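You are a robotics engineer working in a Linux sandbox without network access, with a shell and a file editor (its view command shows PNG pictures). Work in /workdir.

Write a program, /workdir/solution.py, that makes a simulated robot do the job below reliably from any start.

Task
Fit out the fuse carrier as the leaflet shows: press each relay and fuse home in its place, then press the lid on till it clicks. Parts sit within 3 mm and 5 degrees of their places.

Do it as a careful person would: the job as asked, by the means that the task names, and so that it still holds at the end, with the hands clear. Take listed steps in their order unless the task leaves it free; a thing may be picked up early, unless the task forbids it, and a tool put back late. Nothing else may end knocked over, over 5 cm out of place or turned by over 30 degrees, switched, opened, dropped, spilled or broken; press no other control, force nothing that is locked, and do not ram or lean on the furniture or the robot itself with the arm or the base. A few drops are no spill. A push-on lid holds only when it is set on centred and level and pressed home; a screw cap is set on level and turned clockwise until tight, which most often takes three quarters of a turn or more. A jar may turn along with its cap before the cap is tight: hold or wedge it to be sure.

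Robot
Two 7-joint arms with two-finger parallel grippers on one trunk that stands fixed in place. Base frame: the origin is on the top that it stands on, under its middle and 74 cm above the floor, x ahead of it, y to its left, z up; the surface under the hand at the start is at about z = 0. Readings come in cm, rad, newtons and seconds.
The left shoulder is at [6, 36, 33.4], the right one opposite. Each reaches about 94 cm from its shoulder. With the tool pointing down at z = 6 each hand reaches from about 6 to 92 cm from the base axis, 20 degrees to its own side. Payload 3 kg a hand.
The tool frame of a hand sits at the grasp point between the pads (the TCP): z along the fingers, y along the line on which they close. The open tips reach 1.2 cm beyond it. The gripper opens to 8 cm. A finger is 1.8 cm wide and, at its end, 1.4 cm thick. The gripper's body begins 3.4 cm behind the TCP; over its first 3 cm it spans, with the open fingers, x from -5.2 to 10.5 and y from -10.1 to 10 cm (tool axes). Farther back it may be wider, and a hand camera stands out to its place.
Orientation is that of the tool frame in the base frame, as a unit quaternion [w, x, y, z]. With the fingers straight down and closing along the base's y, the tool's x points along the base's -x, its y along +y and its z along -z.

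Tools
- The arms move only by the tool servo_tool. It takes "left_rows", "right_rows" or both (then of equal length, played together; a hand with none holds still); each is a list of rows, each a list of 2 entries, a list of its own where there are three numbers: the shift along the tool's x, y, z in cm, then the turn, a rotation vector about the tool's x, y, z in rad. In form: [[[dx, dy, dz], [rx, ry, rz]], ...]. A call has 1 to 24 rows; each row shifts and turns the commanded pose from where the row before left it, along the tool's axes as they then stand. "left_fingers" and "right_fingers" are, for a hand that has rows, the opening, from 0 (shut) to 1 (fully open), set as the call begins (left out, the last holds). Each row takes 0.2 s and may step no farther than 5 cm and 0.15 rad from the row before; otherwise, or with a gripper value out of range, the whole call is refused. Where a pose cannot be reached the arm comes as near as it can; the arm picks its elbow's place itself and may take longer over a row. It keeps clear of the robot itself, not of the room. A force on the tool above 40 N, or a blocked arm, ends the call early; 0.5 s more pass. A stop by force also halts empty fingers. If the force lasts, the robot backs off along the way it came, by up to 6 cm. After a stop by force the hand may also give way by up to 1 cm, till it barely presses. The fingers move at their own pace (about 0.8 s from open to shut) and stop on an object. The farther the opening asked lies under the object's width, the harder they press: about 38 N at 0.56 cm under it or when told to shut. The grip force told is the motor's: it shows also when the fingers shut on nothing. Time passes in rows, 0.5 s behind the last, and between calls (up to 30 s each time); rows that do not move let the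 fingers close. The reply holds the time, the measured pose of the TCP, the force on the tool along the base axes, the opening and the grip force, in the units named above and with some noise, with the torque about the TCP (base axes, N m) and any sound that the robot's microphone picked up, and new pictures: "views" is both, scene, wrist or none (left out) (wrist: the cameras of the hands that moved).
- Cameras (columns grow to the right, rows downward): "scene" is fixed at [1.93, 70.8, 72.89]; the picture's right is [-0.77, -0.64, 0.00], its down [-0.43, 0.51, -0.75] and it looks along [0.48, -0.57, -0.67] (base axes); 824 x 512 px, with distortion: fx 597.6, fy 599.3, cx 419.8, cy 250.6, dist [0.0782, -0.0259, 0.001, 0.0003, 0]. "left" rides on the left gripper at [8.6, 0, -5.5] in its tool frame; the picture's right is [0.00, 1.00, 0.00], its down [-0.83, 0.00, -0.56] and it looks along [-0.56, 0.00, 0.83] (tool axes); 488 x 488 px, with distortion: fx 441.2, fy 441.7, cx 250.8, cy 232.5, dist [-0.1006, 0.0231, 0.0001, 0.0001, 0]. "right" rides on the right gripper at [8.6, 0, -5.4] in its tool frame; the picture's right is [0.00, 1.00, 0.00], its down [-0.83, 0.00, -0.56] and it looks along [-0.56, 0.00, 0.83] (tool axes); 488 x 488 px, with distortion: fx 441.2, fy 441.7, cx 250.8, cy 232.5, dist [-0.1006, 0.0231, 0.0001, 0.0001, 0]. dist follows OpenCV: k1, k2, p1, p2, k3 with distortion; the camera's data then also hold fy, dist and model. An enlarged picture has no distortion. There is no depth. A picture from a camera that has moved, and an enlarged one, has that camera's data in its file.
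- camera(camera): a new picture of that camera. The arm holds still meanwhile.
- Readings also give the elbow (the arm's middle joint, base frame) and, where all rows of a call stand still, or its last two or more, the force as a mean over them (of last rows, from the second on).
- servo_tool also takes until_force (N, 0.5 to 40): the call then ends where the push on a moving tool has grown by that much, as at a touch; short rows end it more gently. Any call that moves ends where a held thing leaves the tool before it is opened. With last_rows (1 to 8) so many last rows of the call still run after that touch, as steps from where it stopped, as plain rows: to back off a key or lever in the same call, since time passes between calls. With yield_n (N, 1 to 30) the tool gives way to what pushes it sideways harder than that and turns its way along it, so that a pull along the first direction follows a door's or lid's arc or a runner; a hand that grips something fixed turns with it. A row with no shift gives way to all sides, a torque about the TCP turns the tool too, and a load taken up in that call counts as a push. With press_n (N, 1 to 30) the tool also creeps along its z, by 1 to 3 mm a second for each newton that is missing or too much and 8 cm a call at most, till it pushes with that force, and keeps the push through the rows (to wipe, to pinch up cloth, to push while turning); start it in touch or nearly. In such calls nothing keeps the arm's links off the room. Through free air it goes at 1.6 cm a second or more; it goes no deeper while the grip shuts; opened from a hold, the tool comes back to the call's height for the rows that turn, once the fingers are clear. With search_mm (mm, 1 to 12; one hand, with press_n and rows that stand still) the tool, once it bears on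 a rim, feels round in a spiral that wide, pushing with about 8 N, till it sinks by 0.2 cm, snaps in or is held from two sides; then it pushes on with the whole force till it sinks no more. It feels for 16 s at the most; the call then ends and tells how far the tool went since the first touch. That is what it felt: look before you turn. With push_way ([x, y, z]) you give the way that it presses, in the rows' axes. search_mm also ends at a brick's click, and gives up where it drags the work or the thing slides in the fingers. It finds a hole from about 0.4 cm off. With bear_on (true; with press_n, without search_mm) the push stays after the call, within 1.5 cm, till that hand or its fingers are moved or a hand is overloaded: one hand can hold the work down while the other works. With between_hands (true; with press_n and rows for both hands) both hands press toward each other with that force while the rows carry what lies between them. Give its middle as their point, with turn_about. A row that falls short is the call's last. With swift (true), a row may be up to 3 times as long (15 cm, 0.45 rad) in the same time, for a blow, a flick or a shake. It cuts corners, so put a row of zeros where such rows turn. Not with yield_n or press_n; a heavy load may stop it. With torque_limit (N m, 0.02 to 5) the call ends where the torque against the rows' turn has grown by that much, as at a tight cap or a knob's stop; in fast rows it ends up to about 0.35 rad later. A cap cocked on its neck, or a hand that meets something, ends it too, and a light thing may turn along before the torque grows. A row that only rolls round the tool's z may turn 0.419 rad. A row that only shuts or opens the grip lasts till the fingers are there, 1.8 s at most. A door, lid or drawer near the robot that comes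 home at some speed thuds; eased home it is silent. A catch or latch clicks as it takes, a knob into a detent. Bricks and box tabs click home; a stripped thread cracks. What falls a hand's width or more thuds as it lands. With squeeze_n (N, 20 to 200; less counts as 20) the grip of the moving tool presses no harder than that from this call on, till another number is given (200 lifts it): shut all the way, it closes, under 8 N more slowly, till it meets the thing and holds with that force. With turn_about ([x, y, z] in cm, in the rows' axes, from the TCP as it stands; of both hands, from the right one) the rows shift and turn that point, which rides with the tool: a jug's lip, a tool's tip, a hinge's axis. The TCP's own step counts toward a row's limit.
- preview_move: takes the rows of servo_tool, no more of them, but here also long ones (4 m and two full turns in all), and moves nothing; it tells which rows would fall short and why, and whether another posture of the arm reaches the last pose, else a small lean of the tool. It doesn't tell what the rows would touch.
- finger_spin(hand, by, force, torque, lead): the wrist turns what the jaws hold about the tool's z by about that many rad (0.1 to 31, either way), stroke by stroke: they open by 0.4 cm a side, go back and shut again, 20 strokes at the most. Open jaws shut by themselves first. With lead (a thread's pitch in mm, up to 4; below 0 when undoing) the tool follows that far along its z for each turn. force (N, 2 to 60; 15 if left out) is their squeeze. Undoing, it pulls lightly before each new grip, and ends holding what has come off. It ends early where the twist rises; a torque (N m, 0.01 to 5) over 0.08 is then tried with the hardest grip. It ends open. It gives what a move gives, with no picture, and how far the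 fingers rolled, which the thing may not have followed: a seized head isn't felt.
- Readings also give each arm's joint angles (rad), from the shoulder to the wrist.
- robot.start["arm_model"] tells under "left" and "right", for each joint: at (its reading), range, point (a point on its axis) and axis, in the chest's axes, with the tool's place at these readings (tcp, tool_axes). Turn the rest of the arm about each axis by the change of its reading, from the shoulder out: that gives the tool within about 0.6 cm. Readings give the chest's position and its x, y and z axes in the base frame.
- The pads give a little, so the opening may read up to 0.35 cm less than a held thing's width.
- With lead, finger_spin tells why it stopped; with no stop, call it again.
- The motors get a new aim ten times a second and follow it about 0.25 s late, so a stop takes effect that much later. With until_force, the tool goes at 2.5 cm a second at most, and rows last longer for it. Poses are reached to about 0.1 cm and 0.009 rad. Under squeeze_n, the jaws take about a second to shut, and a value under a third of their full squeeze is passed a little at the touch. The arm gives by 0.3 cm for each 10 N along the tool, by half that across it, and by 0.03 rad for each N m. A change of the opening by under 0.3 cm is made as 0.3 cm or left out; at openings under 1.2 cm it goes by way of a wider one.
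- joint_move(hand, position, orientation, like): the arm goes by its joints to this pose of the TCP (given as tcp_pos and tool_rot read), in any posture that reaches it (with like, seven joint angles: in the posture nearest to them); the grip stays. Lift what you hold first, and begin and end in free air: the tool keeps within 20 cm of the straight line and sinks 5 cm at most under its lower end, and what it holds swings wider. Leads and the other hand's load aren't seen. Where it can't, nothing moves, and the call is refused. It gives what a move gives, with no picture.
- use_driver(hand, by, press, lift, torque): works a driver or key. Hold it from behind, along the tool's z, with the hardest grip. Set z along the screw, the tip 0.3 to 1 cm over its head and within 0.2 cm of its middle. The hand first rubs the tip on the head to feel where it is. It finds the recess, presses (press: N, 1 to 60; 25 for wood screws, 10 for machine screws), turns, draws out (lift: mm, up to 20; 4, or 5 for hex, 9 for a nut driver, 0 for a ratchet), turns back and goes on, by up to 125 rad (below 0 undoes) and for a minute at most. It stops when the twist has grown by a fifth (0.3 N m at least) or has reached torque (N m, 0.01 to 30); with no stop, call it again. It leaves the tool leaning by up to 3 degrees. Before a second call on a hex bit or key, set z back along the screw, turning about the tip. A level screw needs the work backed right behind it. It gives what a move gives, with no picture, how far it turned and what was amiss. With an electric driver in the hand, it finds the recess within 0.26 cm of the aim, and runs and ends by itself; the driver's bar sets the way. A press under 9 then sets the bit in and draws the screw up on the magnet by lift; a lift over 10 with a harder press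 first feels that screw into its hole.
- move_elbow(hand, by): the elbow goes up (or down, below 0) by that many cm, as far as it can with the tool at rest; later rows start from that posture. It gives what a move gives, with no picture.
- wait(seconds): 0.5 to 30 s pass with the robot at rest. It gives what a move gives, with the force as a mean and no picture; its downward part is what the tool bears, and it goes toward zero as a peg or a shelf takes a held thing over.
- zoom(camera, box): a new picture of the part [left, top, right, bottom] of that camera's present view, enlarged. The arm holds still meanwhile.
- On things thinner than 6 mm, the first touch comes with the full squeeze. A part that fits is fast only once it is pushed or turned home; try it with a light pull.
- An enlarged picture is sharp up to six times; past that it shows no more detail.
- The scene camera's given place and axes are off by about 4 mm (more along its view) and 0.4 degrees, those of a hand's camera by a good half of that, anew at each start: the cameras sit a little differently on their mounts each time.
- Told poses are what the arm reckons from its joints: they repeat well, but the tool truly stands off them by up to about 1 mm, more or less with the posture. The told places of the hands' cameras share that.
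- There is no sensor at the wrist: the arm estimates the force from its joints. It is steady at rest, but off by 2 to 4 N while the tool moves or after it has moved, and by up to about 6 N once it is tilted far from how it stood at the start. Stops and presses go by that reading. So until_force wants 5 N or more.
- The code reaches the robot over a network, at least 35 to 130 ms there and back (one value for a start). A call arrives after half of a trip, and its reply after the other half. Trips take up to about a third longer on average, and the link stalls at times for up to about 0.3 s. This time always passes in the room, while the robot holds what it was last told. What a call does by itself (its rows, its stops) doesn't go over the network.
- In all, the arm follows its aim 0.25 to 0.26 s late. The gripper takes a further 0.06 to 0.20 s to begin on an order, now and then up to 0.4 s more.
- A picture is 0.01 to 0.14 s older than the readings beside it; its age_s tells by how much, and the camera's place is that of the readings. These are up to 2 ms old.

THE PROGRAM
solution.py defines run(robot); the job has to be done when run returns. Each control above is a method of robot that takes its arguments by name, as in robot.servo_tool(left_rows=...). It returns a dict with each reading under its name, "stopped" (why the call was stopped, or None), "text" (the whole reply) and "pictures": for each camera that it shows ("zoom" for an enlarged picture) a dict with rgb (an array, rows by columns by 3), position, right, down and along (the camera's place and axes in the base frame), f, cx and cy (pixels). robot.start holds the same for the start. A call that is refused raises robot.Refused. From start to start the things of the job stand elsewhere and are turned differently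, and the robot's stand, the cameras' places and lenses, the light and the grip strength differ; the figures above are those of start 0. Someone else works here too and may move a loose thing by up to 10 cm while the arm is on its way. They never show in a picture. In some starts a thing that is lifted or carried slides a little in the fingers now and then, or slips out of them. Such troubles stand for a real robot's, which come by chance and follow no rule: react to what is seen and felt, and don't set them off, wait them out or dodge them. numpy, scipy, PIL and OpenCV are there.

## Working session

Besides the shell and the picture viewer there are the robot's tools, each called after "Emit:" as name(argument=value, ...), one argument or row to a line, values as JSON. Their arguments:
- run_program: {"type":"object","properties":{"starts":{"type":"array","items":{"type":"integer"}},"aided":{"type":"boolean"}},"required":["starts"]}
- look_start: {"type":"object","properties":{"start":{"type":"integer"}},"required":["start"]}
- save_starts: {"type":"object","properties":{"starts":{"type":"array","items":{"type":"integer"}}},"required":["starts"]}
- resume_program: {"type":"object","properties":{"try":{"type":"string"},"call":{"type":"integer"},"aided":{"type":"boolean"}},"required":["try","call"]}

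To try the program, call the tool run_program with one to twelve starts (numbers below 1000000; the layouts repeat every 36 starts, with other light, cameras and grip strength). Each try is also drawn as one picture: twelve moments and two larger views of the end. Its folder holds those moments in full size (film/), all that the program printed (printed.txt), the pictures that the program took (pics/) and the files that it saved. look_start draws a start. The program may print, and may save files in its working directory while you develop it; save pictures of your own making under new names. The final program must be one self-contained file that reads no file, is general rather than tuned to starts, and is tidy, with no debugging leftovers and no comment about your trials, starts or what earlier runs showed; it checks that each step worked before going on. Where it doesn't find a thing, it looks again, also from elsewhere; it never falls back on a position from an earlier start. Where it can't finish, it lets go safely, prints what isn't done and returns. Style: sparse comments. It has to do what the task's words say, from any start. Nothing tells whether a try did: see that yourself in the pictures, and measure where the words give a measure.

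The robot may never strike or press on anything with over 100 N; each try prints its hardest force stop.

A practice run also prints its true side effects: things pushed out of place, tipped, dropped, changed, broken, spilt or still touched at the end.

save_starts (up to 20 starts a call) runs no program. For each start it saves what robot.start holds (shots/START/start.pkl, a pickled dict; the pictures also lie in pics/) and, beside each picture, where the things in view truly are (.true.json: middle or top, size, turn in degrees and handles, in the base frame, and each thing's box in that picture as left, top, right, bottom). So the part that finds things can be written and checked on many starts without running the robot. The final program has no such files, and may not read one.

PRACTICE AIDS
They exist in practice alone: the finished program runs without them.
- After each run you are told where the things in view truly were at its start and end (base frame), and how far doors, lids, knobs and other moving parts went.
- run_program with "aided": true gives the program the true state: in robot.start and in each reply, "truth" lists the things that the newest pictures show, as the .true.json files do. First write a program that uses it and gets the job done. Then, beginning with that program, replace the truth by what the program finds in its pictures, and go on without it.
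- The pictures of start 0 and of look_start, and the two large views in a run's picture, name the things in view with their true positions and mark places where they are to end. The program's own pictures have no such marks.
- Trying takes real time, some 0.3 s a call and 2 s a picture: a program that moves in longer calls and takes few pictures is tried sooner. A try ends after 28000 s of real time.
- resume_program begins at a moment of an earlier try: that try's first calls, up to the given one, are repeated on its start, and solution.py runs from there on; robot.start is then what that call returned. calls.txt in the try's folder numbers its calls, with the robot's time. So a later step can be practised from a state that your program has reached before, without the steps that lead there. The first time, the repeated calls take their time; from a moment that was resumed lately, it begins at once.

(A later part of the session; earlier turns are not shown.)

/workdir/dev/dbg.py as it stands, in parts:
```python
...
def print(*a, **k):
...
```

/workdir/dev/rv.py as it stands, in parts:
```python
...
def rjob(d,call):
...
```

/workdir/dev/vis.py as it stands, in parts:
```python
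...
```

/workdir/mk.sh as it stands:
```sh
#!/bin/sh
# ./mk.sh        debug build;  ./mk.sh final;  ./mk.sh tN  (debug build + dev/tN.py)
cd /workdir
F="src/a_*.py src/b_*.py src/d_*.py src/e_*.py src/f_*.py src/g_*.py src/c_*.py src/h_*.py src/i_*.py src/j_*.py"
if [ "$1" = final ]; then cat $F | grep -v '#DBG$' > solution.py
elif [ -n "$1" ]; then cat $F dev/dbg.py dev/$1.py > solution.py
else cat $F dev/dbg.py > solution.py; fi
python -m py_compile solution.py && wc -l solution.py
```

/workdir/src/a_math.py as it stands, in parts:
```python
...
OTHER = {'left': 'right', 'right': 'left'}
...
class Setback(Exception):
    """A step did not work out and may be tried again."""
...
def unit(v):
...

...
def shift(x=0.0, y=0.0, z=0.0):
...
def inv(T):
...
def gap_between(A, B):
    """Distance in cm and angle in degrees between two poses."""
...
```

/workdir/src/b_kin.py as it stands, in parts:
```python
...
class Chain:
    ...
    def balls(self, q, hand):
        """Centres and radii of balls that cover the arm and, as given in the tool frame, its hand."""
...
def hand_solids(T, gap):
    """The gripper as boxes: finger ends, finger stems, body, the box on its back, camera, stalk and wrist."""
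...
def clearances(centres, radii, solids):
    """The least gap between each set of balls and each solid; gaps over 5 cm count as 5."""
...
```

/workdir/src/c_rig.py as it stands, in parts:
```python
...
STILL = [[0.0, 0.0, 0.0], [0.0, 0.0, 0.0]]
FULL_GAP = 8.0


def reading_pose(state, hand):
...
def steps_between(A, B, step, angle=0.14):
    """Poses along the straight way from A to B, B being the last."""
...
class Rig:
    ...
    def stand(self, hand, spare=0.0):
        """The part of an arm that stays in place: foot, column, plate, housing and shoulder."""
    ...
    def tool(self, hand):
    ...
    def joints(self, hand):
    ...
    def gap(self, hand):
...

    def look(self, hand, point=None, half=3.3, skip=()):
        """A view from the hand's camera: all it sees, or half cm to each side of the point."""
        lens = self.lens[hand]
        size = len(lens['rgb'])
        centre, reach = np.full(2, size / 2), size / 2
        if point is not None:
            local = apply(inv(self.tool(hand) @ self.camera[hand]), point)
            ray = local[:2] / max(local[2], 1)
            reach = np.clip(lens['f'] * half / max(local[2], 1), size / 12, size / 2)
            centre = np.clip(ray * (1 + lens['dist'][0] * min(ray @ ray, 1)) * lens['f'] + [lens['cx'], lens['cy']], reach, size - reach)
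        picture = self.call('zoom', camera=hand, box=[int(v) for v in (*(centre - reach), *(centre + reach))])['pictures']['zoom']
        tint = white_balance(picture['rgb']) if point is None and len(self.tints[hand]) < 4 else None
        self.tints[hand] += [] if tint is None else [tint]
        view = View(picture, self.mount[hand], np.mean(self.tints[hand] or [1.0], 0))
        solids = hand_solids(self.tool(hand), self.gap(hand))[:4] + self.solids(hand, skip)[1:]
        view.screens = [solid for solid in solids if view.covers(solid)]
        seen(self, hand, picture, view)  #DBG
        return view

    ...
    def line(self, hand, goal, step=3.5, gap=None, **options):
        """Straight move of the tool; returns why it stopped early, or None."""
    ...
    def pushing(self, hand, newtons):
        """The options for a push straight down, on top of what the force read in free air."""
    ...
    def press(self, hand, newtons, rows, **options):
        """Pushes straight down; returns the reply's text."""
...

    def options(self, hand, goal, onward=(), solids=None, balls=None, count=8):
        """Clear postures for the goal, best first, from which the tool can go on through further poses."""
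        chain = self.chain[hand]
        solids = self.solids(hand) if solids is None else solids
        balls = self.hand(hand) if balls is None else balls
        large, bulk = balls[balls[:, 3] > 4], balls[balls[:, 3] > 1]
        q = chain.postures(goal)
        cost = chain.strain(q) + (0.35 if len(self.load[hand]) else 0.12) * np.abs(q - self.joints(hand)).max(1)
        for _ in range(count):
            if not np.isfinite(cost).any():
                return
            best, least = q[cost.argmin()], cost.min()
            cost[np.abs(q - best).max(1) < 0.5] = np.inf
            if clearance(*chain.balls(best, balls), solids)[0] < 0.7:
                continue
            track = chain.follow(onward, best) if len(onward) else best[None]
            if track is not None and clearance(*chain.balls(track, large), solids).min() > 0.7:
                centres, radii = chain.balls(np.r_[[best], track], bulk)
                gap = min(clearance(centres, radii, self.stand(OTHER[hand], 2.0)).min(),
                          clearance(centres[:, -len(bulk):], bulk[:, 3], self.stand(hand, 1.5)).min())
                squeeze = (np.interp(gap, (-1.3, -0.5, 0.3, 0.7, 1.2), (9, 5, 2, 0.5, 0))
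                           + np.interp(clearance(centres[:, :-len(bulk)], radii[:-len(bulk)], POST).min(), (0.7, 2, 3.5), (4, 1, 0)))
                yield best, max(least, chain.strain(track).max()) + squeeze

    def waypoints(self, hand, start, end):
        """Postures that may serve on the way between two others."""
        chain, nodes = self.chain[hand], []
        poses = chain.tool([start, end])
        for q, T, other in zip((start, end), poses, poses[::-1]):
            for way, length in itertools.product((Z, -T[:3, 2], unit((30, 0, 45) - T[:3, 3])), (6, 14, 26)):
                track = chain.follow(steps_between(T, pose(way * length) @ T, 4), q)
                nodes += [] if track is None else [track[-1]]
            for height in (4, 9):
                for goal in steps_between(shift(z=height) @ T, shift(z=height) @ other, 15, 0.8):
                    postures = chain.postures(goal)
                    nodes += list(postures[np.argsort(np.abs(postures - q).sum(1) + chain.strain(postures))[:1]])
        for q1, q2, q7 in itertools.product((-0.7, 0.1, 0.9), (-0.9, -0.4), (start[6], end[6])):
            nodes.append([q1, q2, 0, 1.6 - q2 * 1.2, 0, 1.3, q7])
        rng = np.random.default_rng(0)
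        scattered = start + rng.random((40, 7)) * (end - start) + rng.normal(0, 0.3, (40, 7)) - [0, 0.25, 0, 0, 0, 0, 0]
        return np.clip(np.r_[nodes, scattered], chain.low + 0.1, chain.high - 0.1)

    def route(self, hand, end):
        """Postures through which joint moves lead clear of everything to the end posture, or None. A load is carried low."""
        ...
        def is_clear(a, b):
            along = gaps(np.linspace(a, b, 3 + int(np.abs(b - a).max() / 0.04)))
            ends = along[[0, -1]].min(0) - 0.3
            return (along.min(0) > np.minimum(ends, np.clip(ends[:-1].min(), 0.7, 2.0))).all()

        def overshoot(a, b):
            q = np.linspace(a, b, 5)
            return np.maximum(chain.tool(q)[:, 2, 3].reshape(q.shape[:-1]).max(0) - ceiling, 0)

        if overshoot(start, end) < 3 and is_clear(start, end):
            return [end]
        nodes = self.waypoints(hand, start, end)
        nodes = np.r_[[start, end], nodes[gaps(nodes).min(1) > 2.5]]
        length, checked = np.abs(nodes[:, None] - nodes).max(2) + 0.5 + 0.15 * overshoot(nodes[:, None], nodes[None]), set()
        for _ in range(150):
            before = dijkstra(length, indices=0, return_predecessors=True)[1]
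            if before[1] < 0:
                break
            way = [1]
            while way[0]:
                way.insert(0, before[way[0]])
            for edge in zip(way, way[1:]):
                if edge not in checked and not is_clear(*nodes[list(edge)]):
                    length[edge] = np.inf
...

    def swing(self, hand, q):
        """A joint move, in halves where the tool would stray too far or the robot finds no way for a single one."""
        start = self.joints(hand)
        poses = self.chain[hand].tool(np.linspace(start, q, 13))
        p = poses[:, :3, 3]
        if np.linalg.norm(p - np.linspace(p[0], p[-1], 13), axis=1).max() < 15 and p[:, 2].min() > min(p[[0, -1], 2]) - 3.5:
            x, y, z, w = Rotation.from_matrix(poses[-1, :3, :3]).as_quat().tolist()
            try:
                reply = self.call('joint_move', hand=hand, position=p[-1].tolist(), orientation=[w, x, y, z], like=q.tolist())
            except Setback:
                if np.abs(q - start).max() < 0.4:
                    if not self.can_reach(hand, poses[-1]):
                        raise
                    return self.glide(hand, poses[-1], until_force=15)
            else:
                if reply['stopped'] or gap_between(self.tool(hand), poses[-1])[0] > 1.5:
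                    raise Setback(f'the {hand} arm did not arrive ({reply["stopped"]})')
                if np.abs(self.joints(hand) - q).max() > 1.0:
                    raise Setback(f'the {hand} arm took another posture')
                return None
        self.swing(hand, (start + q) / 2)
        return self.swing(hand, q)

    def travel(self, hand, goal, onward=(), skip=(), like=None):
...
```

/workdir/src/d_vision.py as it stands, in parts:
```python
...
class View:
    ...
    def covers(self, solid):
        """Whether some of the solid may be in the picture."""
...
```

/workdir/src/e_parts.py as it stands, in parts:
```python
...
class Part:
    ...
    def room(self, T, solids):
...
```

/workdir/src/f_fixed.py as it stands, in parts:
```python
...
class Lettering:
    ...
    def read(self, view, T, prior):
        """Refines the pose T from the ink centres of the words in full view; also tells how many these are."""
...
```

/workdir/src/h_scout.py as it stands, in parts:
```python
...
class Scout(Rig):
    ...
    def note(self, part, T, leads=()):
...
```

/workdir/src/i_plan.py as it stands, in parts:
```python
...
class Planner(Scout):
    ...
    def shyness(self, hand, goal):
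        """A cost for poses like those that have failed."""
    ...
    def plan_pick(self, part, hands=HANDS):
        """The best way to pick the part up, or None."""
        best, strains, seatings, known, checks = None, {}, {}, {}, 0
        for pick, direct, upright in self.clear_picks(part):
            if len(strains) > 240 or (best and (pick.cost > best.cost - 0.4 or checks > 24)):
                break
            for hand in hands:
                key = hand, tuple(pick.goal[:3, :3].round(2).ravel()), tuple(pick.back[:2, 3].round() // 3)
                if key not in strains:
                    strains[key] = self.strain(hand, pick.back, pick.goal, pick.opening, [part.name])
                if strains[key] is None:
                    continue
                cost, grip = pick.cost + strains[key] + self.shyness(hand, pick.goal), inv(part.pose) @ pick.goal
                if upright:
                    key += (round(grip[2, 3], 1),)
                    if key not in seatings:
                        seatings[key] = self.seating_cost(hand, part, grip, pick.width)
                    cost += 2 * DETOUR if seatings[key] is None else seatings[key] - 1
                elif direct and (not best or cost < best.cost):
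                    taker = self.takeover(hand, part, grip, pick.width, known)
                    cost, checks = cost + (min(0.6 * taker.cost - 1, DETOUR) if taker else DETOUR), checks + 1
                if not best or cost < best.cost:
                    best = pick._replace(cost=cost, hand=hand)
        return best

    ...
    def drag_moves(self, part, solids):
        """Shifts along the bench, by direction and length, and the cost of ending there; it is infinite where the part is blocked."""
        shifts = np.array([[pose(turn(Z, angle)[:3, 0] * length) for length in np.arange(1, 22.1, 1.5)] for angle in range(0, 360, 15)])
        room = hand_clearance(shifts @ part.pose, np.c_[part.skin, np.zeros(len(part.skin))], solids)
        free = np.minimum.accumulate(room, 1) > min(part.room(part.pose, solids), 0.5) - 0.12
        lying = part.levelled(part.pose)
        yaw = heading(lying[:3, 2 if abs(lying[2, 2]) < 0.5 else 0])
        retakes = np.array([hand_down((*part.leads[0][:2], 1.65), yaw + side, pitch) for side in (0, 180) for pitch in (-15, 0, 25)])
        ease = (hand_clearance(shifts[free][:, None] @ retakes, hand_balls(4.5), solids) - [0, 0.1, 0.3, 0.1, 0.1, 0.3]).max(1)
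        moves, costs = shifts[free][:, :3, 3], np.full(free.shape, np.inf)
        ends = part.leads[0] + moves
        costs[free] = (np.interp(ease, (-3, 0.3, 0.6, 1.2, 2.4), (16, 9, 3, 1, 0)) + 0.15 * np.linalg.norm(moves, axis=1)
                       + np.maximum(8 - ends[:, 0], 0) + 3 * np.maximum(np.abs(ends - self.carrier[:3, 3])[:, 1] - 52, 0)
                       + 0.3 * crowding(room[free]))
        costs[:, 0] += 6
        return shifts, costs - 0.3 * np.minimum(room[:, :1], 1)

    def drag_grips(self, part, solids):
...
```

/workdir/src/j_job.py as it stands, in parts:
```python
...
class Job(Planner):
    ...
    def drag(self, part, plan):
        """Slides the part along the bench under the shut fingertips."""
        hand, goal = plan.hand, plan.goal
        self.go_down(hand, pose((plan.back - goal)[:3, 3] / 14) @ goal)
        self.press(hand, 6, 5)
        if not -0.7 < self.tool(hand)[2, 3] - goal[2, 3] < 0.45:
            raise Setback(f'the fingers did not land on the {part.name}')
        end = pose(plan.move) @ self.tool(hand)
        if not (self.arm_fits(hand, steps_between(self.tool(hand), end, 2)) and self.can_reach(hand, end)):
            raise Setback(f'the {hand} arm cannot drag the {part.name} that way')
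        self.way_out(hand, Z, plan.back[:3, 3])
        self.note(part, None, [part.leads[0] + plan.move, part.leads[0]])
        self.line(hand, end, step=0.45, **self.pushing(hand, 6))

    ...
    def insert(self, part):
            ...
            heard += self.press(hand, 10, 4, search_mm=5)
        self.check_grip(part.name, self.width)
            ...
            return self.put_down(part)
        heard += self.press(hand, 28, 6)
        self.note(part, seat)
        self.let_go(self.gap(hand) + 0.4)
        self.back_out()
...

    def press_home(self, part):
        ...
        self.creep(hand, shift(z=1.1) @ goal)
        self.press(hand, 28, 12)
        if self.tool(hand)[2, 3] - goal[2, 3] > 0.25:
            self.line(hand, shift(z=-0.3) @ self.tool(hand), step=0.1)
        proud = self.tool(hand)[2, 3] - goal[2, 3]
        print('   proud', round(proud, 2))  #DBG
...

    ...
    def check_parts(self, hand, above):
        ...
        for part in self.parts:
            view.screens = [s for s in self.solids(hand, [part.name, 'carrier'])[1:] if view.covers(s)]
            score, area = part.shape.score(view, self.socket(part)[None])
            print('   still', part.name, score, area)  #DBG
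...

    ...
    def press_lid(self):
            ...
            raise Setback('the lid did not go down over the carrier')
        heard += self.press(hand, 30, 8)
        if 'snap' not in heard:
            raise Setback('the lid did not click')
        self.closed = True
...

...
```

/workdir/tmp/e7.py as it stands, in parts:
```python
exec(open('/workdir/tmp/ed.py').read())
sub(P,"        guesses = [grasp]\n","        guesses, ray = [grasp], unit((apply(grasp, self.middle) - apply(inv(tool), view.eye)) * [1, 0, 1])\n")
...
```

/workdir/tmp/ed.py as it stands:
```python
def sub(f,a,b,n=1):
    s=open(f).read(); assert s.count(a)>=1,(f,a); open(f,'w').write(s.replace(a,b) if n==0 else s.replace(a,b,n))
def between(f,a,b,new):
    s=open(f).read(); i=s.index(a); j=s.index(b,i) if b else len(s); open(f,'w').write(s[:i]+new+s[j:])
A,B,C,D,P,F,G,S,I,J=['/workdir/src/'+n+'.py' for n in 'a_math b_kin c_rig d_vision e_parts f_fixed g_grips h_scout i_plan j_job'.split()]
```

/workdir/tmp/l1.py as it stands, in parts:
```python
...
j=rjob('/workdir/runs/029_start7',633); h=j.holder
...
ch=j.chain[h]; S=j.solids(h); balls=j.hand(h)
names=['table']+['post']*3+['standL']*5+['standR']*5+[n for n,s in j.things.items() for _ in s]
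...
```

View /workdir/tmp/m.png

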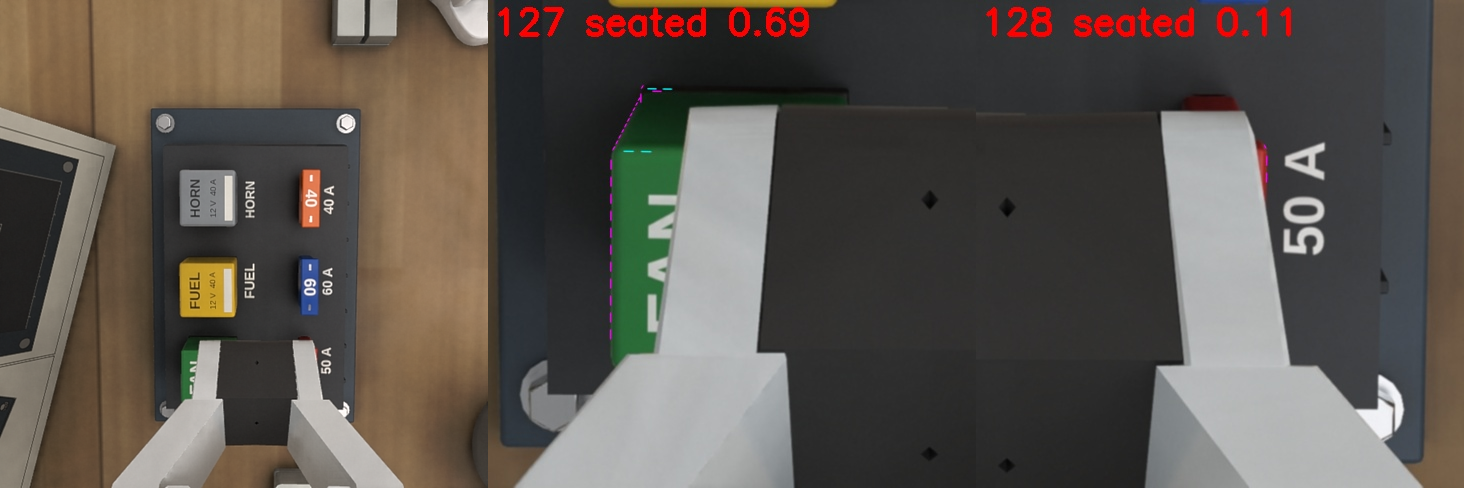

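```bash
cd /workdir && export OMP_NUM_THREADS=1 && python - <<'E'
exec(open('tmp/ed.py').read())
sub(C,"def swing(self, hand, q):","def swing(self, hand, q, splits=5):")
sub(C,"""        self.swing(hand, (start + q) / 2)
        return self.swing(hand, q)
""","""        if not splits:
            raise Setback(f'the {hand} arm cannot take that posture')
        self.swing(hand, (start + q) / 2, splits - 1)
        return self.swing(hand, q, splits - 1)
""")
sub(C,"""            ends = along[[0, -1]].min(0) - 0.3
            return (along.min(0) > np.minimum(ends, np.clip(ends[:-1].min(), 0.7, 2.0))).all()
""","""            ends = along[[0, -1]].min(0)
            return (along.min(0) > np.minimum(ends - 0.3, np.clip(0.6 * ends[:-1].min(), 0.7, 2.0))).all()
""")
sub(C,"""            for way, length in itertools.product((Z, -T[:3, 2], unit((30, 0, 45) - T[:3, 3])), (6, 14, 26)):
""","""            ways = Z, -T[:3, 2], unit((30, 0, 45) - T[:3, 3]), unit(unit((T[:3, 3] - chain.shoulder) * [1, 1, 0]) + Z)
            for way, length in itertools.product(ways, (6, 14, 26)):
""")
sub(J,"""            view.screens = [s for s in self.solids(hand, [part.name, 'carrier'])[1:] if view.covers(s)]
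""","""            view.screens = self.screens(hand, view, [part.name, 'carrier'])
""")
sub(C,"""        solids = hand_solids(self.tool(hand), self.gap(hand))[:4] + self.solids(hand, skip)[1:]
        view.screens = [solid for solid in solids if view.covers(solid)]
""","""        view.screens = self.screens(hand, view, skip)
""")
sub(C,"""    def look(self, hand,""","""    def screens(self, hand, view, skip):
        \"\"\"The fingers and the known things that may block this hand's view.\"\"\"
        solids = hand_solids(self.tool(hand), self.gap(hand))[:4] + self.solids(hand, skip)[1:]
        return [solid for solid in solids if view.covers(solid)]

    def look(self, hand,""")
sub(I,"""                cost, grip = pick.cost + strains[key] + self.shyness(hand, pick.goal), inv(part.pose) @ pick.goal
""","""                cost, grip = pick.cost + strains[key] + self.shyness(hand, pick.goal), inv(part.pose) @ pick.goal
                cost += 0.03 * min(gap_between(self.tool(hand), pick.goal)[1], 25) * (len(hands) == 1)
""")
sub(I,"""        costs[:, 0] += 6
        return shifts, costs - 0.3 * np.minimum(room[:, :1], 1)
""","""        costs[:, 0] += 6
        return shifts, costs - 0.3 * np.minimum(room[:, :1], 1) + np.minimum(np.cumsum(room < 0.12, 1), 5)
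""")
E
./mk.sh; python tmp/l1.py | sed -n 6,20p | cut -c1-200; for s in 34 16 20 15; do echo "=== $s"; grep -B9 -A6 'Trying again: the .* \(is not where\|hand did not close\)' runs/029_start$s/log.txt | grep -v '^--' | cut -c1-170; done
```

```text
2291 solution.py
opt [ 0.7  -0.4   0.47  2.94  0.07  0.8  -0.52] 0.7487299757729896
None
opt [ 1.15 -0.36 -0.06  2.93 -0.2   0.81 -0.32] 0.8855853687587922
None
opt [ 0.28 -0.57  0.98  2.92  0.45  0.87 -0.8 ] 0.9864919570776576
None
opt [ 1.63 -0.42 -0.6   2.92 -0.48  0.88 -0.12] 1.1585187413971334
None
opt [ 2.07 -0.66 -1.1   2.88 -0.82  1.08  0.14] 1.574491356301391
None
opt [-0.84  1.15  1.79  2.83 -1.13  1.48  0.38] 1.7744014328542996
None
[-2.79  0.52 -2.25  2.93  0.37  0.85 -0.74] [('yellow FUEL relay', np.float64(2.5)), ('grey HORN relay', np.float64(2.51)), ('green FAN relay', np.float64(2.53))]
[-1.52  0.42  2.54  2.92 -0.48  0.88 -0.12] [('yellow FUEL relay', np.float64(2.5)), ('grey HORN relay', np.float64(2.51)), ('green FAN relay', np.float64(2.53))]
[-0.96  0.82  1.92  2.86 -0.95  1.21  0.24] [('yellow FUEL relay', np.float64(2.5)), ('grey HORN relay', np.float64(2.51)), ('green FAN relay', np.float64(2.53))]
=== 34
== pick_up blue 60 A fuse
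   plan_pick 0.7s None
   plan_drag 0.4s ('left', np.float64(3.0), array([0. , 8.5, 0. ]), array([ 0.,  0., -1.]))
  [447] jo r  [28.89, -35.97, 16.14] F [1.4, 0.7, -1.9] g 0.0  head pan, tilt: [-0.487, 1.161]
  [450] jo r  [32.81, -69.72, 34.3] F [-0.1, -0.2, -1.8] g 0.0  head pan, tilt: [-0.487, 1.161]
  [451] se l {'f': 0.0} [32.8, 69.77, 34.26] F [-0.1, -0.7, 1.6] g 0.0  head pan, tilt: [-0.487, 1.161]
  [453] jo l  [43.07, 51.35, 28.59] F [-0.1, -1.2, 1.7] g 0.0  head pan, tilt: [-0.487, 1.161]
  [458] jo l  [32.48, 0.08, 10.21] F [0.4, 1.2, 1.7] g 0.0  head pan, tilt: [-0.487, 1.161]
   #76 again blue r-0.22 [32.4   0.48  1.27] tilt 50 | err [-0.1   0.58 -0.73] tilt 164
Trying again: the blue 60 A fuse is not where it was
== find blue 60 A fuse
  [460] jo l  [29.92, -0.1, 21.11] F [0.8, 0.4, 1.2] g 0.0  head pan, tilt: [-0.487, 1.161]
   #78 examine blue r0.54 [32.72 -0.01  1.57] tilt 76 | err [ 0.22  0.09 -0.43] tilt 164
  [464] jo l  [32.58, 2.37, 21.15] F [-1.3, -0.1, 1.2] g 0.0  head pan, tilt: [-0.487, 1.161]
   #80 examine blue r0.49 [32.18  0.51  1.92] tilt 10 | err [-0.32  0.61 -0.08] tilt 164
  [467] jo l  [38.6, 3.28, 32.36] F [-0.1, -0.5, 0.7] g 0.0  head pan, tilt: [-0.487, 1.161]
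   #82 examine blue r0.55 [33.1   0.29  1.88] tilt 53 | err [ 0.6   0.39 -0.12] tilt 164
  [470] jo l  [35.12, -0.27, 21.11] F [0.2, 0.9, 1.7] g 0.0  head pan, tilt: [-0.487, 1.161]
   #84 examine blue r0.65 [32.45 -0.09  1.96] tilt 21 | err [-0.05  0.01 -0.04] tilt 164
== pick_up blue 60 A fuse
   plan_pick 0.4s ('left', np.float64(0.4), array([33.26, -0.13,  2.88]), 21, np.float64(2.5))
  [473] se l {'f': 0.31} [35.12, -0.27, 21.11] F [0.3, 0.8, 1.9] g 2.51  head pan, tilt: [-0.487, 1.161]
  [478] jo l  [35.84, -0.58, 9.92] F [1.0, 0.5, 2.3] g 2.51  head pan, tilt: [-0.487, 1.161]
   #85 again blue r0.06 [32.45 -0.2   1.92] tilt 20 | err [-0.05 -0.1  -0.08] tilt 164
Trying again: the blue 60 A fuse is not where it was
== find blue 60 A fuse
  [480] jo l  [30.47, 1.23, 22.0] F [0.2, -0.6, 0.5] g 2.51  head pan, tilt: [-0.487, 1.161]
  [481] se l {'f': 0.0} [30.49, 1.22, 21.99] F [0.3, -0.8, 0.7] g 0.0  head pan, tilt: [-0.487, 1.161]
   #87 examine blue r0.33 [32.95 -0.15  1.59] tilt 75 | err [ 0.45 -0.05 -0.41] tilt 164
  [485] jo l  [34.03, 2.13, 21.99] F [-0.8, 0.2, 2.1] g 0.0  head pan, tilt: [-0.487, 1.161]
   #89 examine blue r0.58 [32.58 -0.02  2.06] tilt 164 | err [0.08 0.08 0.06] tilt 164
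  [489] jo l  [39.74, -0.22, 33.16] F [-1.5, -0.1, 0.5] g 0.0  head pan, tilt: [-0.487, 1.161]
   #91 examine blue r0.65 [32.8  -0.08  1.91] tilt 16 | err [ 0.3   0.02 -0.09] tilt 164
== pick_up blue 60 A fuse
   plan_pick 0.4s ('left', np.float64(0.3), array([33.19, -0.17,  3.14]), 16, np.float64(2.5))
  [492] se l {'f': 0.31} [39.74, -0.21, 33.14] F [-1.3, -0.2, 0.5] g 2.51  head pan, tilt: [-0.487, 1.161]
  [497] jo l  [35.26, -0.64, 10.14] F [1.3, -1.6, 2.1] g 2.51  head pan, tilt: [-0.487, 1.161]
   #92 again blue r0.02 [32.87 -0.04  1.89] tilt 18 | err [ 0.37  0.06 -0.11] tilt 164
Trying again: the blue 60 A fuse is not where it was
== find blue 60 A fuse
  [499] jo l  [30.76, 1.29, 21.95] F [2.0, -1.0, 1.3] g 2.51  head pan, tilt: [-0.487, 1.161]
  [500] se l {'f': 0.0} [30.76, 1.29, 21.94] F [1.5, -1.3, 1.3] g 0.0  head pan, tilt: [-0.487, 1.161]
   #94 examine blue r0.40 [32.69  0.21  1.59] tilt 84 | err [ 0.19  0.31 -0.41] tilt 164
  [504] jo l  [34.39, 2.11, 22.01] F [-1.2, 0.5, 1.1] g 0.0  head pan, tilt: [-0.487, 1.161]
=== 16
  [296] jo l  [46.79, -2.32, 13.32] F [1.7, -0.3, -1.4] g 4.53  
  [299] jo l  [18.58, -23.18, 8.43] F [0.6, -1.1, -0.8] g 4.53  
   #45 again blue r1.15 [ 18.5  -24.57   0.35] tilt 87 | err [-0.   -0.07 -0.05] tilt 87
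   #45 again2 blue r1.05 [ 18.5  -24.58   0.4 ] tilt 89 | err [-0.   -0.08 -0.  ] tilt 87
   plan_pick 0.1s ('left', np.float64(4.7), array([ 18.56, -23.9 ,   1.42]), 4, np.float64(4.5))
  [300] se l {'f': 0.56} [18.63, -23.45, 8.44] F [0.5, -1.3, -0.6] g 4.53  
  [303] se l {'until': 10.0} [18.51, -23.89, 1.39] F [1.1, -0.6, 2.0] g 4.53  
  [305] se l {'f': 0.0} [18.51, -23.88, 1.38] F [1.0, -0.5, 2.0] g 0.0  
  [306] se l {'f': 0.56} [18.51, -23.88, 1.38] F [0.9, -0.5, 1.9] g 4.55  
Trying again: the left hand did not close squarely on the blue 60 A fuse
  [307] se l  [18.55, -23.45, 8.47] F [0.6, -1.5, -0.8] g 4.55  
== find blue 60 A fuse
  [310] jo l  [29.41, -24.52, 21.28] F [0.0, -0.2, -0.1] g 4.55  
  [312] jo l  [21.76, -23.88, 19.73] F [0.9, 1.5, 0.7] g 4.55  
  [313] se l {'f': 0.0} [21.74, -23.88, 19.72] F [0.8, 1.4, 0.7] g 0.0  
=== 20
  [56] jo l  [29.2, 26.82, 28.17] F [0.6, 2.8, -1.4] g 4.4  
  [58] jo l  [11.52, 14.99, 9.02] F [0.8, 0.7, -1.9] g 4.4  
   #10 again yellow r0.89 [ 4.91 20.55  1.34] tilt 90 | err [-0.09 -0.05 -0.06] tilt 90
   #10 again2 yellow r0.89 [ 4.92 20.55  1.36] tilt 90 | err [-0.08 -0.05 -0.04] tilt 90
   plan_pick 0.3s ('left', np.float64(1.8), array([ 5.14, 20.37,  1.96]), 50, np.float64(4.4))
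  [60] se l {'f': 0.55} [11.47, 14.93, 9.0] F [0.2, 1.7, -0.1] g 4.4  
  [65] se l {'until': 10.0} [5.17, 20.44, 1.98] F [-0.4, 0.5, -0.9] g 4.4  
  [66] se l {'f': 0.0} [5.17, 20.43, 1.98] F [-0.4, 0.5, -0.9] g 0.0  
  [67] se l {'f': 0.55} [5.17, 20.43, 1.97] F [-0.5, 0.5, -1.0] g 4.45  
Trying again: the left hand did not close squarely on the yellow FUEL relay
  [69] se l  [11.55, 14.99, 9.06] F [-2.7, 1.8, -2.2] g 4.45  
== find yellow FUEL relay
  [71] jo l  [41.12, 28.11, 25.62] F [-0.5, 0.0, 1.2] g 4.45  
  [75] jo l  [32.73, 69.75, 34.35] F [3.4, -0.2, 2.0] g 4.45  
  [78] jo r  [41.51, -65.88, 50.7] F [1.2, -0.5, 0.8] g 0.0  
=== 15
== find yellow FUEL relay
  [43] jo r  [33.93, 17.08, 21.0] F [1.3, 1.0, -1.3] g 0.0  
   #9 examine yellow r0.92 [33.43 19.19  1.37] tilt 90 | err [-0.07 -0.01 -0.03] tilt 90
== pick_up yellow FUEL relay
   plan_pick 0.4s ('right', np.float64(2.5), array([33.36, 19.04,  3.17]), 10, np.float64(4.4))
  [46] se r {'f': 0.55} [33.95, 17.04, 21.03] F [1.6, 1.0, -1.9] g 4.35  
  [48] jo r  [32.78, 17.88, 10.18] F [0.5, 0.2, 1.3] g 4.35  
   #10 again yellow r-0.55 [33.44 19.22  1.4 ] tilt 90 | err [-2.96 -6.88  0.  ] tilt 90
Trying again: the yellow FUEL relay is not where it was
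== find yellow FUEL relay
  [51] jo r  [30.97, 19.7, 20.98] F [0.4, 1.2, -1.8] g 4.35  
  [53] se r {'f': 0.0} [30.99, 19.7, 20.97] F [0.4, 1.2, -1.8] g 0.0  
   #12 examine yellow r0.94 [37.25 28.16  1.35] tilt 90 | err [-0.05 -0.04 -0.05] tilt 90
== pick_up yellow FUEL relay
```

```bash
cd /workdir && export OMP_NUM_THREADS=1 && cat >> tmp/l1.py <<'E'
print('-----')
end=next(j.options(h,above,steps_between(above,goal,3),S))[0]; st=j.joints(h)
S2=S+j.stand(OTHER[h],1.5); names+=['standO']*5+['clutter']
def gaps(q):
    c,r=ch.balls(q,balls); return np.c_[clearances(c,r,S2),(c[...,2]-r).min(1)-j.clutter]
N=j.waypoints(h,st,end); G=gaps(N); ok=G.min(1)>2.5; print(len(N),ok.sum())
for tag,e in (('start',st),('end',end)):
    print(tag,[(names[i],round(float(gaps(e)[0][i]),2)) for i in np.argsort(gaps(e)[0])[:3]])
    for n in N[ok][np.argsort(np.abs(N[ok]-e).max(1))][:8]:
        g=gaps(np.linspace(e,n,30)).min(0); print('  ',ch.tool(n)[0,:3,3],np.abs(n-e).max().round(2),[(names[i],round(float(g[i]),2)) for i in np.argsort(g)[:2]])
E
python tmp/l1.py | sed -n '/-----/,$p'
```

```text
-----
88 62
start [('clutter', 1.81), ('standR', 5.0), ('post', 5.0)]
   [ 36.47 -44.21  17.33] 0.14 [('clutter', 1.81), ('standR', 5.0)]
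   [ 40.57 -45.32  17.58] 0.16 [('clutter', 1.81), ('standR', 5.0)]
   [ 35.76 -39.37  16.8 ] 0.17 [('clutter', 1.81), ('standR', 5.0)]
   [ 37.69 -45.13  19.13] 0.2 [('clutter', 1.81), ('standR', 5.0)]
   [ 36.47 -44.21  19.33] 0.21 [('clutter', 1.81), ('standR', 5.0)]
   [ 36.47 -44.21  22.33] 0.32 [('clutter', 1.81), ('standR', 5.0)]
   [ 46.03 -46.79  23.23] 0.38 [('clutter', 1.81), ('standR', 5.0)]
   [ 32.83 -43.74  16.82] 0.4 [('clutter', 1.81), ('standR', 5.0)]
end [('yellow FUEL relay', 2.5), ('grey HORN relay', 2.51), ('green FAN relay', 2.53)]
   [22.16 -8.23 20.04] 0.16 [('yellow FUEL relay', 2.5), ('grey HORN relay', 2.51)]
   [21.83 -9.74 21.1 ] 0.18 [('yellow FUEL relay', 2.5), ('grey HORN relay', 2.51)]
   [ 19.97 -10.32  21.59] 0.21 [('yellow FUEL relay', 2.5), ('grey HORN relay', 2.51)]
   [ 20.02 -11.9   21.8 ] 0.23 [('yellow FUEL relay', 2.5), ('grey HORN relay', 2.51)]
   [29.5  -9.99 25.  ] 0.32 [('yellow FUEL relay', 2.5), ('grey HORN relay', 2.51)]
   [ 20.02 -11.9   19.8 ] 0.34 [('yellow FUEL relay', 2.5), ('grey HORN relay', 2.51)]
   [20.12 -3.66 19.01] 0.35 [('yellow FUEL relay', 2.5), ('grey HORN relay', 2.51)]
   [ 20.02 -11.9   24.8 ] 0.36 [('yellow FUEL relay', 2.5), ('grey HORN relay', 2.51)]
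```

```bash
cd /workdir && export OMP_NUM_THREADS=1 && cat >> tmp/l1.py <<'E'
print('+++++')
import collections,time
A=np.r_[[st],N[ok]]; cnt=collections.Counter(); t=time.time()
for a in A[np.argsort(np.abs(A-st).max(1))][:12]:
    for b in N[ok][np.argsort(np.abs(N[ok]-end).max(1))][:12]:
        g=gaps(np.linspace(a,b,30)).min(0); cnt[names[g.argmin()] if g.min()<2 else 'free']+=1
print(cnt,time.time()-t)
g=gaps(np.linspace(st,end,12)); 
for q,x in zip(np.linspace(st,end,12),g): print(ch.tool(q)[0,:3,3],[(i,names[i],round(float(x[i]),2)) for i in np.argsort(x)[:2]])
E
python tmp/l1.py | sed -n '/+++++/,$p'
```

```text
+++++
Counter({'leaflet': 144}) 0.5552124977111816
[ 36.47 -44.21  13.33] [(np.int64(66), 'clutter', 1.81), (np.int64(13), 'standR', 5.0)]
[ 37.03 -40.19  13.72] [(np.int64(66), 'clutter', 2.09), (np.int64(13), 'standR', 5.0)]
[ 37.05 -36.22  14.09] [(np.int64(66), 'clutter', 2.34), (np.int64(24), 'leaflet', 2.53)]
[ 36.56 -32.38  14.43] [(np.int64(24), 'leaflet', -1.14), (np.int64(26), 'leaflet', 0.99)]
[ 35.6  -28.72  14.73] [(np.int64(24), 'leaflet', -0.84), (np.int64(26), 'leaflet', -0.03)]
[ 34.21 -25.3   15.01] [(np.int64(24), 'leaflet', -1.62), (np.int64(26), 'leaflet', 0.45)]
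[ 32.45 -22.18  15.24] [(np.int64(24), 'leaflet', -1.74), (np.int64(26), 'leaflet', 0.41)]
[ 30.37 -19.38  15.43] [(np.int64(24), 'leaflet', -1.57), (np.int64(31), 'grey HORN relay', 1.91)]
[ 28.02 -16.94  15.58] [(np.int64(24), 'leaflet', -1.02), (np.int64(31), 'grey HORN relay', 2.06)]
[ 25.48 -14.88  15.7 ] [(np.int64(31), 'grey HORN relay', 2.12), (np.int64(27), 'yellow FUEL relay', 2.34)]
[ 22.79 -13.2   15.77] [(np.int64(31), 'grey HORN relay', 2.23), (np.int64(27), 'yellow FUEL relay', 2.25)]
[ 20.02 -11.9   15.8 ] [(np.int64(27), 'yellow FUEL relay', 2.5), (np.int64(31), 'grey HORN relay', 2.51)]
```

```bash
cd /workdir && export OMP_NUM_THREADS=1 && python - <<'E'
exec(open('tmp/ed.py').read())
sub(C,"""            for height in (4, 9):
                for goal in steps_between(shift(z=height) @ T, shift(z=height) @ other, 15, 0.8):
""","""            for aside in (shift(z=4), shift(z=9), shift(-6, 0, 4), shift(z=22)):
                for goal in steps_between(aside @ T, aside @ other, 15, 0.8):
""")
sub(C,"for _ in range(150):\n            before","for _ in range(700):\n            before")
E
./mk.sh; cat > tmp/l2.py <<'E'
exec(open('/workdir/dev/rv.py').read())
import time
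np.set_printoptions(precision=2,suppress=True,linewidth=160)
for call in (633,):
  j=rjob('/workdir/runs/029_start7',call); h=j.holder
  home=j.carrier@j.lid_home; goal=home@inv(j.grasp); above=shift(z=6.5)@goal
  for qq,st in j.options(h,above,steps_between(above,goal,3),j.solids(h)):
    t=time.time(); r=j.route(h,qq); print(qq,round(time.time()-t,1),r and j.chain[h].tool(r)[:,:3,3].tolist())
E
python tmp/l2.py | cut -c1-250
```

```text
2291 solution.py
[ 0.7  -0.4   0.47  2.94  0.07  0.8  -0.52] 2.2 [[30.98867149286675, -33.43936750524597, 36.155163357237114], [25.898520370579735, -22.301946090351755, 24.527819983493234], [20.02413250362438, -11.898717096786207, 15.79956044378353]]
[ 1.15 -0.36 -0.06  2.93 -0.2   0.81 -0.32] 2.5 [[30.98867149286673, -33.43936750524597, 36.15516335723713], [14.302867344827384, -10.754173371795215, 20.762219235867992], [20.02413250362437, -11.8987170967862, 15.799560443783538]]
[ 0.28 -0.57  0.98  2.92  0.45  0.87 -0.8 ] 1.8 [[30.98867149286675, -33.43936750524597, 36.155163357237114], [19.97033671580267, -10.32042418238849, 21.58800561408398], [20.024132503624365, -11.898717096786212, 15.799560443783523]]
[ 1.63 -0.42 -0.6   2.92 -0.48  0.88 -0.12] 2.3 [[30.98867149286676, -33.43936750524598, 36.15516335723714], [20.0241325036244, -11.898717096786218, 21.799560443783534], [20.024132503624383, -11.89871709678621, 15.79956044378353]]
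[ 2.07 -0.66 -1.1   2.88 -0.82  1.08  0.14] 2.3 [[30.98867149286676, -33.43936750524598, 36.155163357237136], [25.506401998245583, -22.669042301016102, 23.97736190051033], [20.024132503624397, -11.898717096786221, 15.79956044378353]]
[-0.84  1.15  1.79  2.83 -1.13  1.48  0.38] 3.8 [[18.232213065520654, -66.76052143515544, 23.49828027421952], [25.50640199824557, -22.669042301016084, 36.97736190051033], [18.636469590734826, 12.769143183424701, 28.690267562006735], [20.0241325036243
```

```bash
cd /workdir && export OMP_NUM_THREADS=1 && python - <<'E'
exec(open('tmp/ed.py').read())
sub(C,"""    def options(self, hand,""","""    def bear_down(self, hand, height, newtons=26):
        \"\"\"Pushes slowly down to that height and on to about that force, so that no blow follows when a catch gives way.\"\"\"
        T = self.tool(hand)
        rows = self.rows(hand, shift(z=height - GIVE * newtons - T[2, 3]) @ T, 0.09)[:24]
        return self.call('servo_tool', **{hand + '_rows': rows}, until_force=newtons)['text']

    def options(self, hand,""")
sub(C,"FULL_GAP = 8.0\n","FULL_GAP = 8.0\nGIVE = 0.03\n")
sub(J,"""        heard += self.press(hand, 28, 6)
        self.note(part, seat)
""","""        heard += self.bear_down(hand, goal[2, 3])
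        if 'snap' not in heard:
            heard += self.press(hand, 28, 6)
        self.note(part, seat)
""")
sub(J,"""        self.press(hand, 28, 12)
        if self.tool(hand)[2, 3] - goal[2, 3] > 0.25:
            self.line(hand, shift(z=-0.3) @ self.tool(hand), step=0.1)
""","""        self.bear_down(hand, goal[2, 3], 32)
""")
sub(J,"""        heard += self.press(hand, 30, 8)
        if 'snap' not in heard:
""","""        heard += self.bear_down(hand, goal[2, 3])
        if 'snap' not in heard:
            heard += self.press(hand, 30, 8)
        if 'snap' not in heard:
""")
sub(J,"self.line(hand, end, step=0.45, **self.pushing(hand, 6))","self.line(hand, end, step=0.33, until_force=14, **self.pushing(hand, 6))")
E
cat res.sh; grep -n -E '^(-- call|==)' runs/029_start19/log.txt | sed -n '/orange/,$p' | head; grep -n -E '^(-- call|==)' runs/029_start19/log.txt | grep -B4 'find orange' | head -8
```

```text
#!/bin/sh
# ./res.sh RUN CALL [tN]: build that resumes from snapshot; dev/tN.py may define go(job)
cd /workdir
python - "$@" <<'X'
import sys,glob,base64,zlib
f=glob.glob(f'runs/{int(sys.argv[1]):03d}_*/s{int(sys.argv[2]):04d}.pkl'); f=[x for x in f if len(sys.argv)<5 or sys.argv[4] in x]; print(f); assert len(f)==1
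b=base64.b64encode(zlib.compress(open(f[0],'rb').read())).decode()
open('dev/_res.py','w').write(f"BLOB={b!r}\nimport base64,zlib\ndef go(job):\n    try: job.close()\n    except (Setback, DeadEnd) as e: print('Giving up',e)\n    job.finish()\n"+(open(f'dev/{sys.argv[3]}.py').read() if len(sys.argv)>3 and sys.argv[3]!='-' else '')+"\ndef run(robot):\n    go(restore(robot,pickle.loads(zlib.decompress(base64.b64decode(BLOB)))))\n")
X
./mk.sh _res
321:== find orange 40 A fuse
325:== pick_up orange 40 A fuse
334:== drag orange 40 A fuse
339:-- call 391
340:== find orange 40 A fuse
343:== pick_up orange 40 A fuse
355:== drag orange 40 A fuse
360:-- call 411
361:== find orange 40 A fuse
364:== pick_up orange 40 A fuse
304:-- call 354
306:== insert red 50 A fuse
319:-- call 374
320:-- call 374
321:== find orange 40 A fuse
325:== pick_up orange 40 A fuse
334:== drag orange 40 A fuse
339:-- call 391
```

```bash
cd /workdir && ./res.sh 29 354 - start19
```

```text
['runs/029_start19/s0354.pkl']
2309 solution.py
```

Emit:
resume_program(
  try="029_start19",
  call=354,
  aided=true,
)

```text
start 19: the program ran to its end; ended at 640 s after 163 calls; force stops 0; side effects: none; picture: runs/030_start19/film.png
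truly, at the start (base frame, cm): green fan relay middle [35.4, 14.6, 1.7], turned 90.0 degrees; yellow fuel relay middle [43.3, 12.4, 1.4], turned 11.0 degrees; grey horn relay middle [13.8, 22.4, 1.4], turned -161.0 degrees; red maxi fuse middle [7.5, -7.0, 0.4], turned 89.0 degrees; blue maxi fuse middle [16.4, -0.4, 0.4], turned -104.0 degrees; orange maxi fuse middle [37.3, -4.3, 0.8], turned -6.0 degrees; fuse carrier lid middle [36.8, -27.0, 3.1], turned 47.0 degrees; leaflet middle [59.2, 4.8, 13.3], turned -89.0 degrees
truly, at the end (base frame, cm): fuse carrier lid middle [30.0, 3.0, 6.2], turned 90.0 degrees; drive gear middle [25.0, -101.0, 3.7], turned -77.0 degrees
```

```bash
cd /workdir && ./mk.sh; grep -E "==|press'|until|Trying|#[0-9]+ (seated|examine)|proud" runs/030_start19/log.txt | cut -c1-230
```

```text
2300 solution.py
== insert red 50 A fuse
  [452] se l {'press': 9.6} [27.1, 7.44, 7.02] F [-0.1, 2.8, 7.7] g 0.8  
  [456] se l {'until': 26.0} [27.19, 7.44, 6.25] F [-2.2, 5.6, 24.0] g 0.78  heard: snap
   #67 seated red r1.00 [27.17  7.55  4.84] tilt 0 | err [-0.03 -0.05 -0.06] tilt 0
== find orange 40 A fuse
   #69 examine orange r1.03 [37.23 -4.31  0.79] tilt 89 | err [-0.07 -0.01 -0.01] tilt 86
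== pick_up orange 40 A fuse
== drag orange 40 A fuse
  [474] se l {'until': 10.0} [38.05, -5.27, 2.8] F [0.4, 1.0, 0.7] g 0.0  
  [475] se l {'press': 6.7} [38.18, -5.4, 2.52] F [1.2, 1.3, 7.3] g 0.0  
  [478] se l {'until': 14.0, 'press': 6.7} [39.79, -7.15, 2.27] F [1.9, 0.3, 0.6] g 0.0 stopped in row 10 (left hand): the force on the tool changed by as much as was asked; the  
== find orange 40 A fuse
   #72 examine orange r1.05 [38.48 -5.35  0.45] tilt 90 | err [-0.12  0.05  0.05] tilt 87
== pick_up orange 40 A fuse
== drag orange 40 A fuse
  [502] se r {'until': 10.0} [38.47, -6.03, 2.53] F [0.8, 1.7, -0.2] g 0.0  
  [503] se r {'press': 5.8} [38.5, -6.0, 2.08] F [-0.2, 0.3, 7.0] g 0.0  
  [508] se r {'until': 14.0, 'press': 5.8} [38.49, -11.31, 2.12] F [0.3, 3.5, 4.9] g 0.0  
== find orange 40 A fuse
   #75 examine orange r1.15 [ 38.63 -10.63   0.41] tilt 90 | err [ 0.13 -0.03  0.01] tilt 87
== pick_up orange 40 A fuse
  [529] se l {'until': 10.0} [38.39, -11.11, 1.65] F [2.6, 1.0, 2.1] g 4.52  
== hand_over orange 40 A fuse
  [552] se r {'until': 10.0} [32.82, -0.29, 23.95] F [0.0, 0.9, 0.0] g 2.2  
== insert orange 40 A fuse
  [573] se r {'press': 6.8} [27.2, -1.64, 6.97] F [0.9, 0.0, 6.2] g 0.8  
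  [577] se r {'until': 26.0} [27.22, -1.56, 6.35] F [0.3, -4.1, 24.6] g 0.8  heard: snap
   #83 seated orange r0.93 [27.18 -1.64  4.86] tilt 0 | err [-0.02 -0.14 -0.04] tilt 0
== take_lid
   #86 seated grey r0.45 [32.35 -1.66  5.11] tilt 1 | err [-0.05 -0.06 -0.09] tilt 1
  [606] se l {'until': 10.0} [36.63, -27.17, 5.95] F [0.8, 0.5, 2.8] g 3.0  
== press_lid
  [619] se l {'until': 10.0} [29.88, 2.85, 10.55] F [1.7, 0.6, 0.0] g 1.16  
  [623] se l {'press': 7.7} [29.92, 2.8, 9.22] F [1.8, -0.2, 0.8] g 1.16  
  [626] se l {'until': 26.0} [29.94, 2.84, 9.01] F [-4.1, 5.5, 23.1] g 1.16  heard: snap
```

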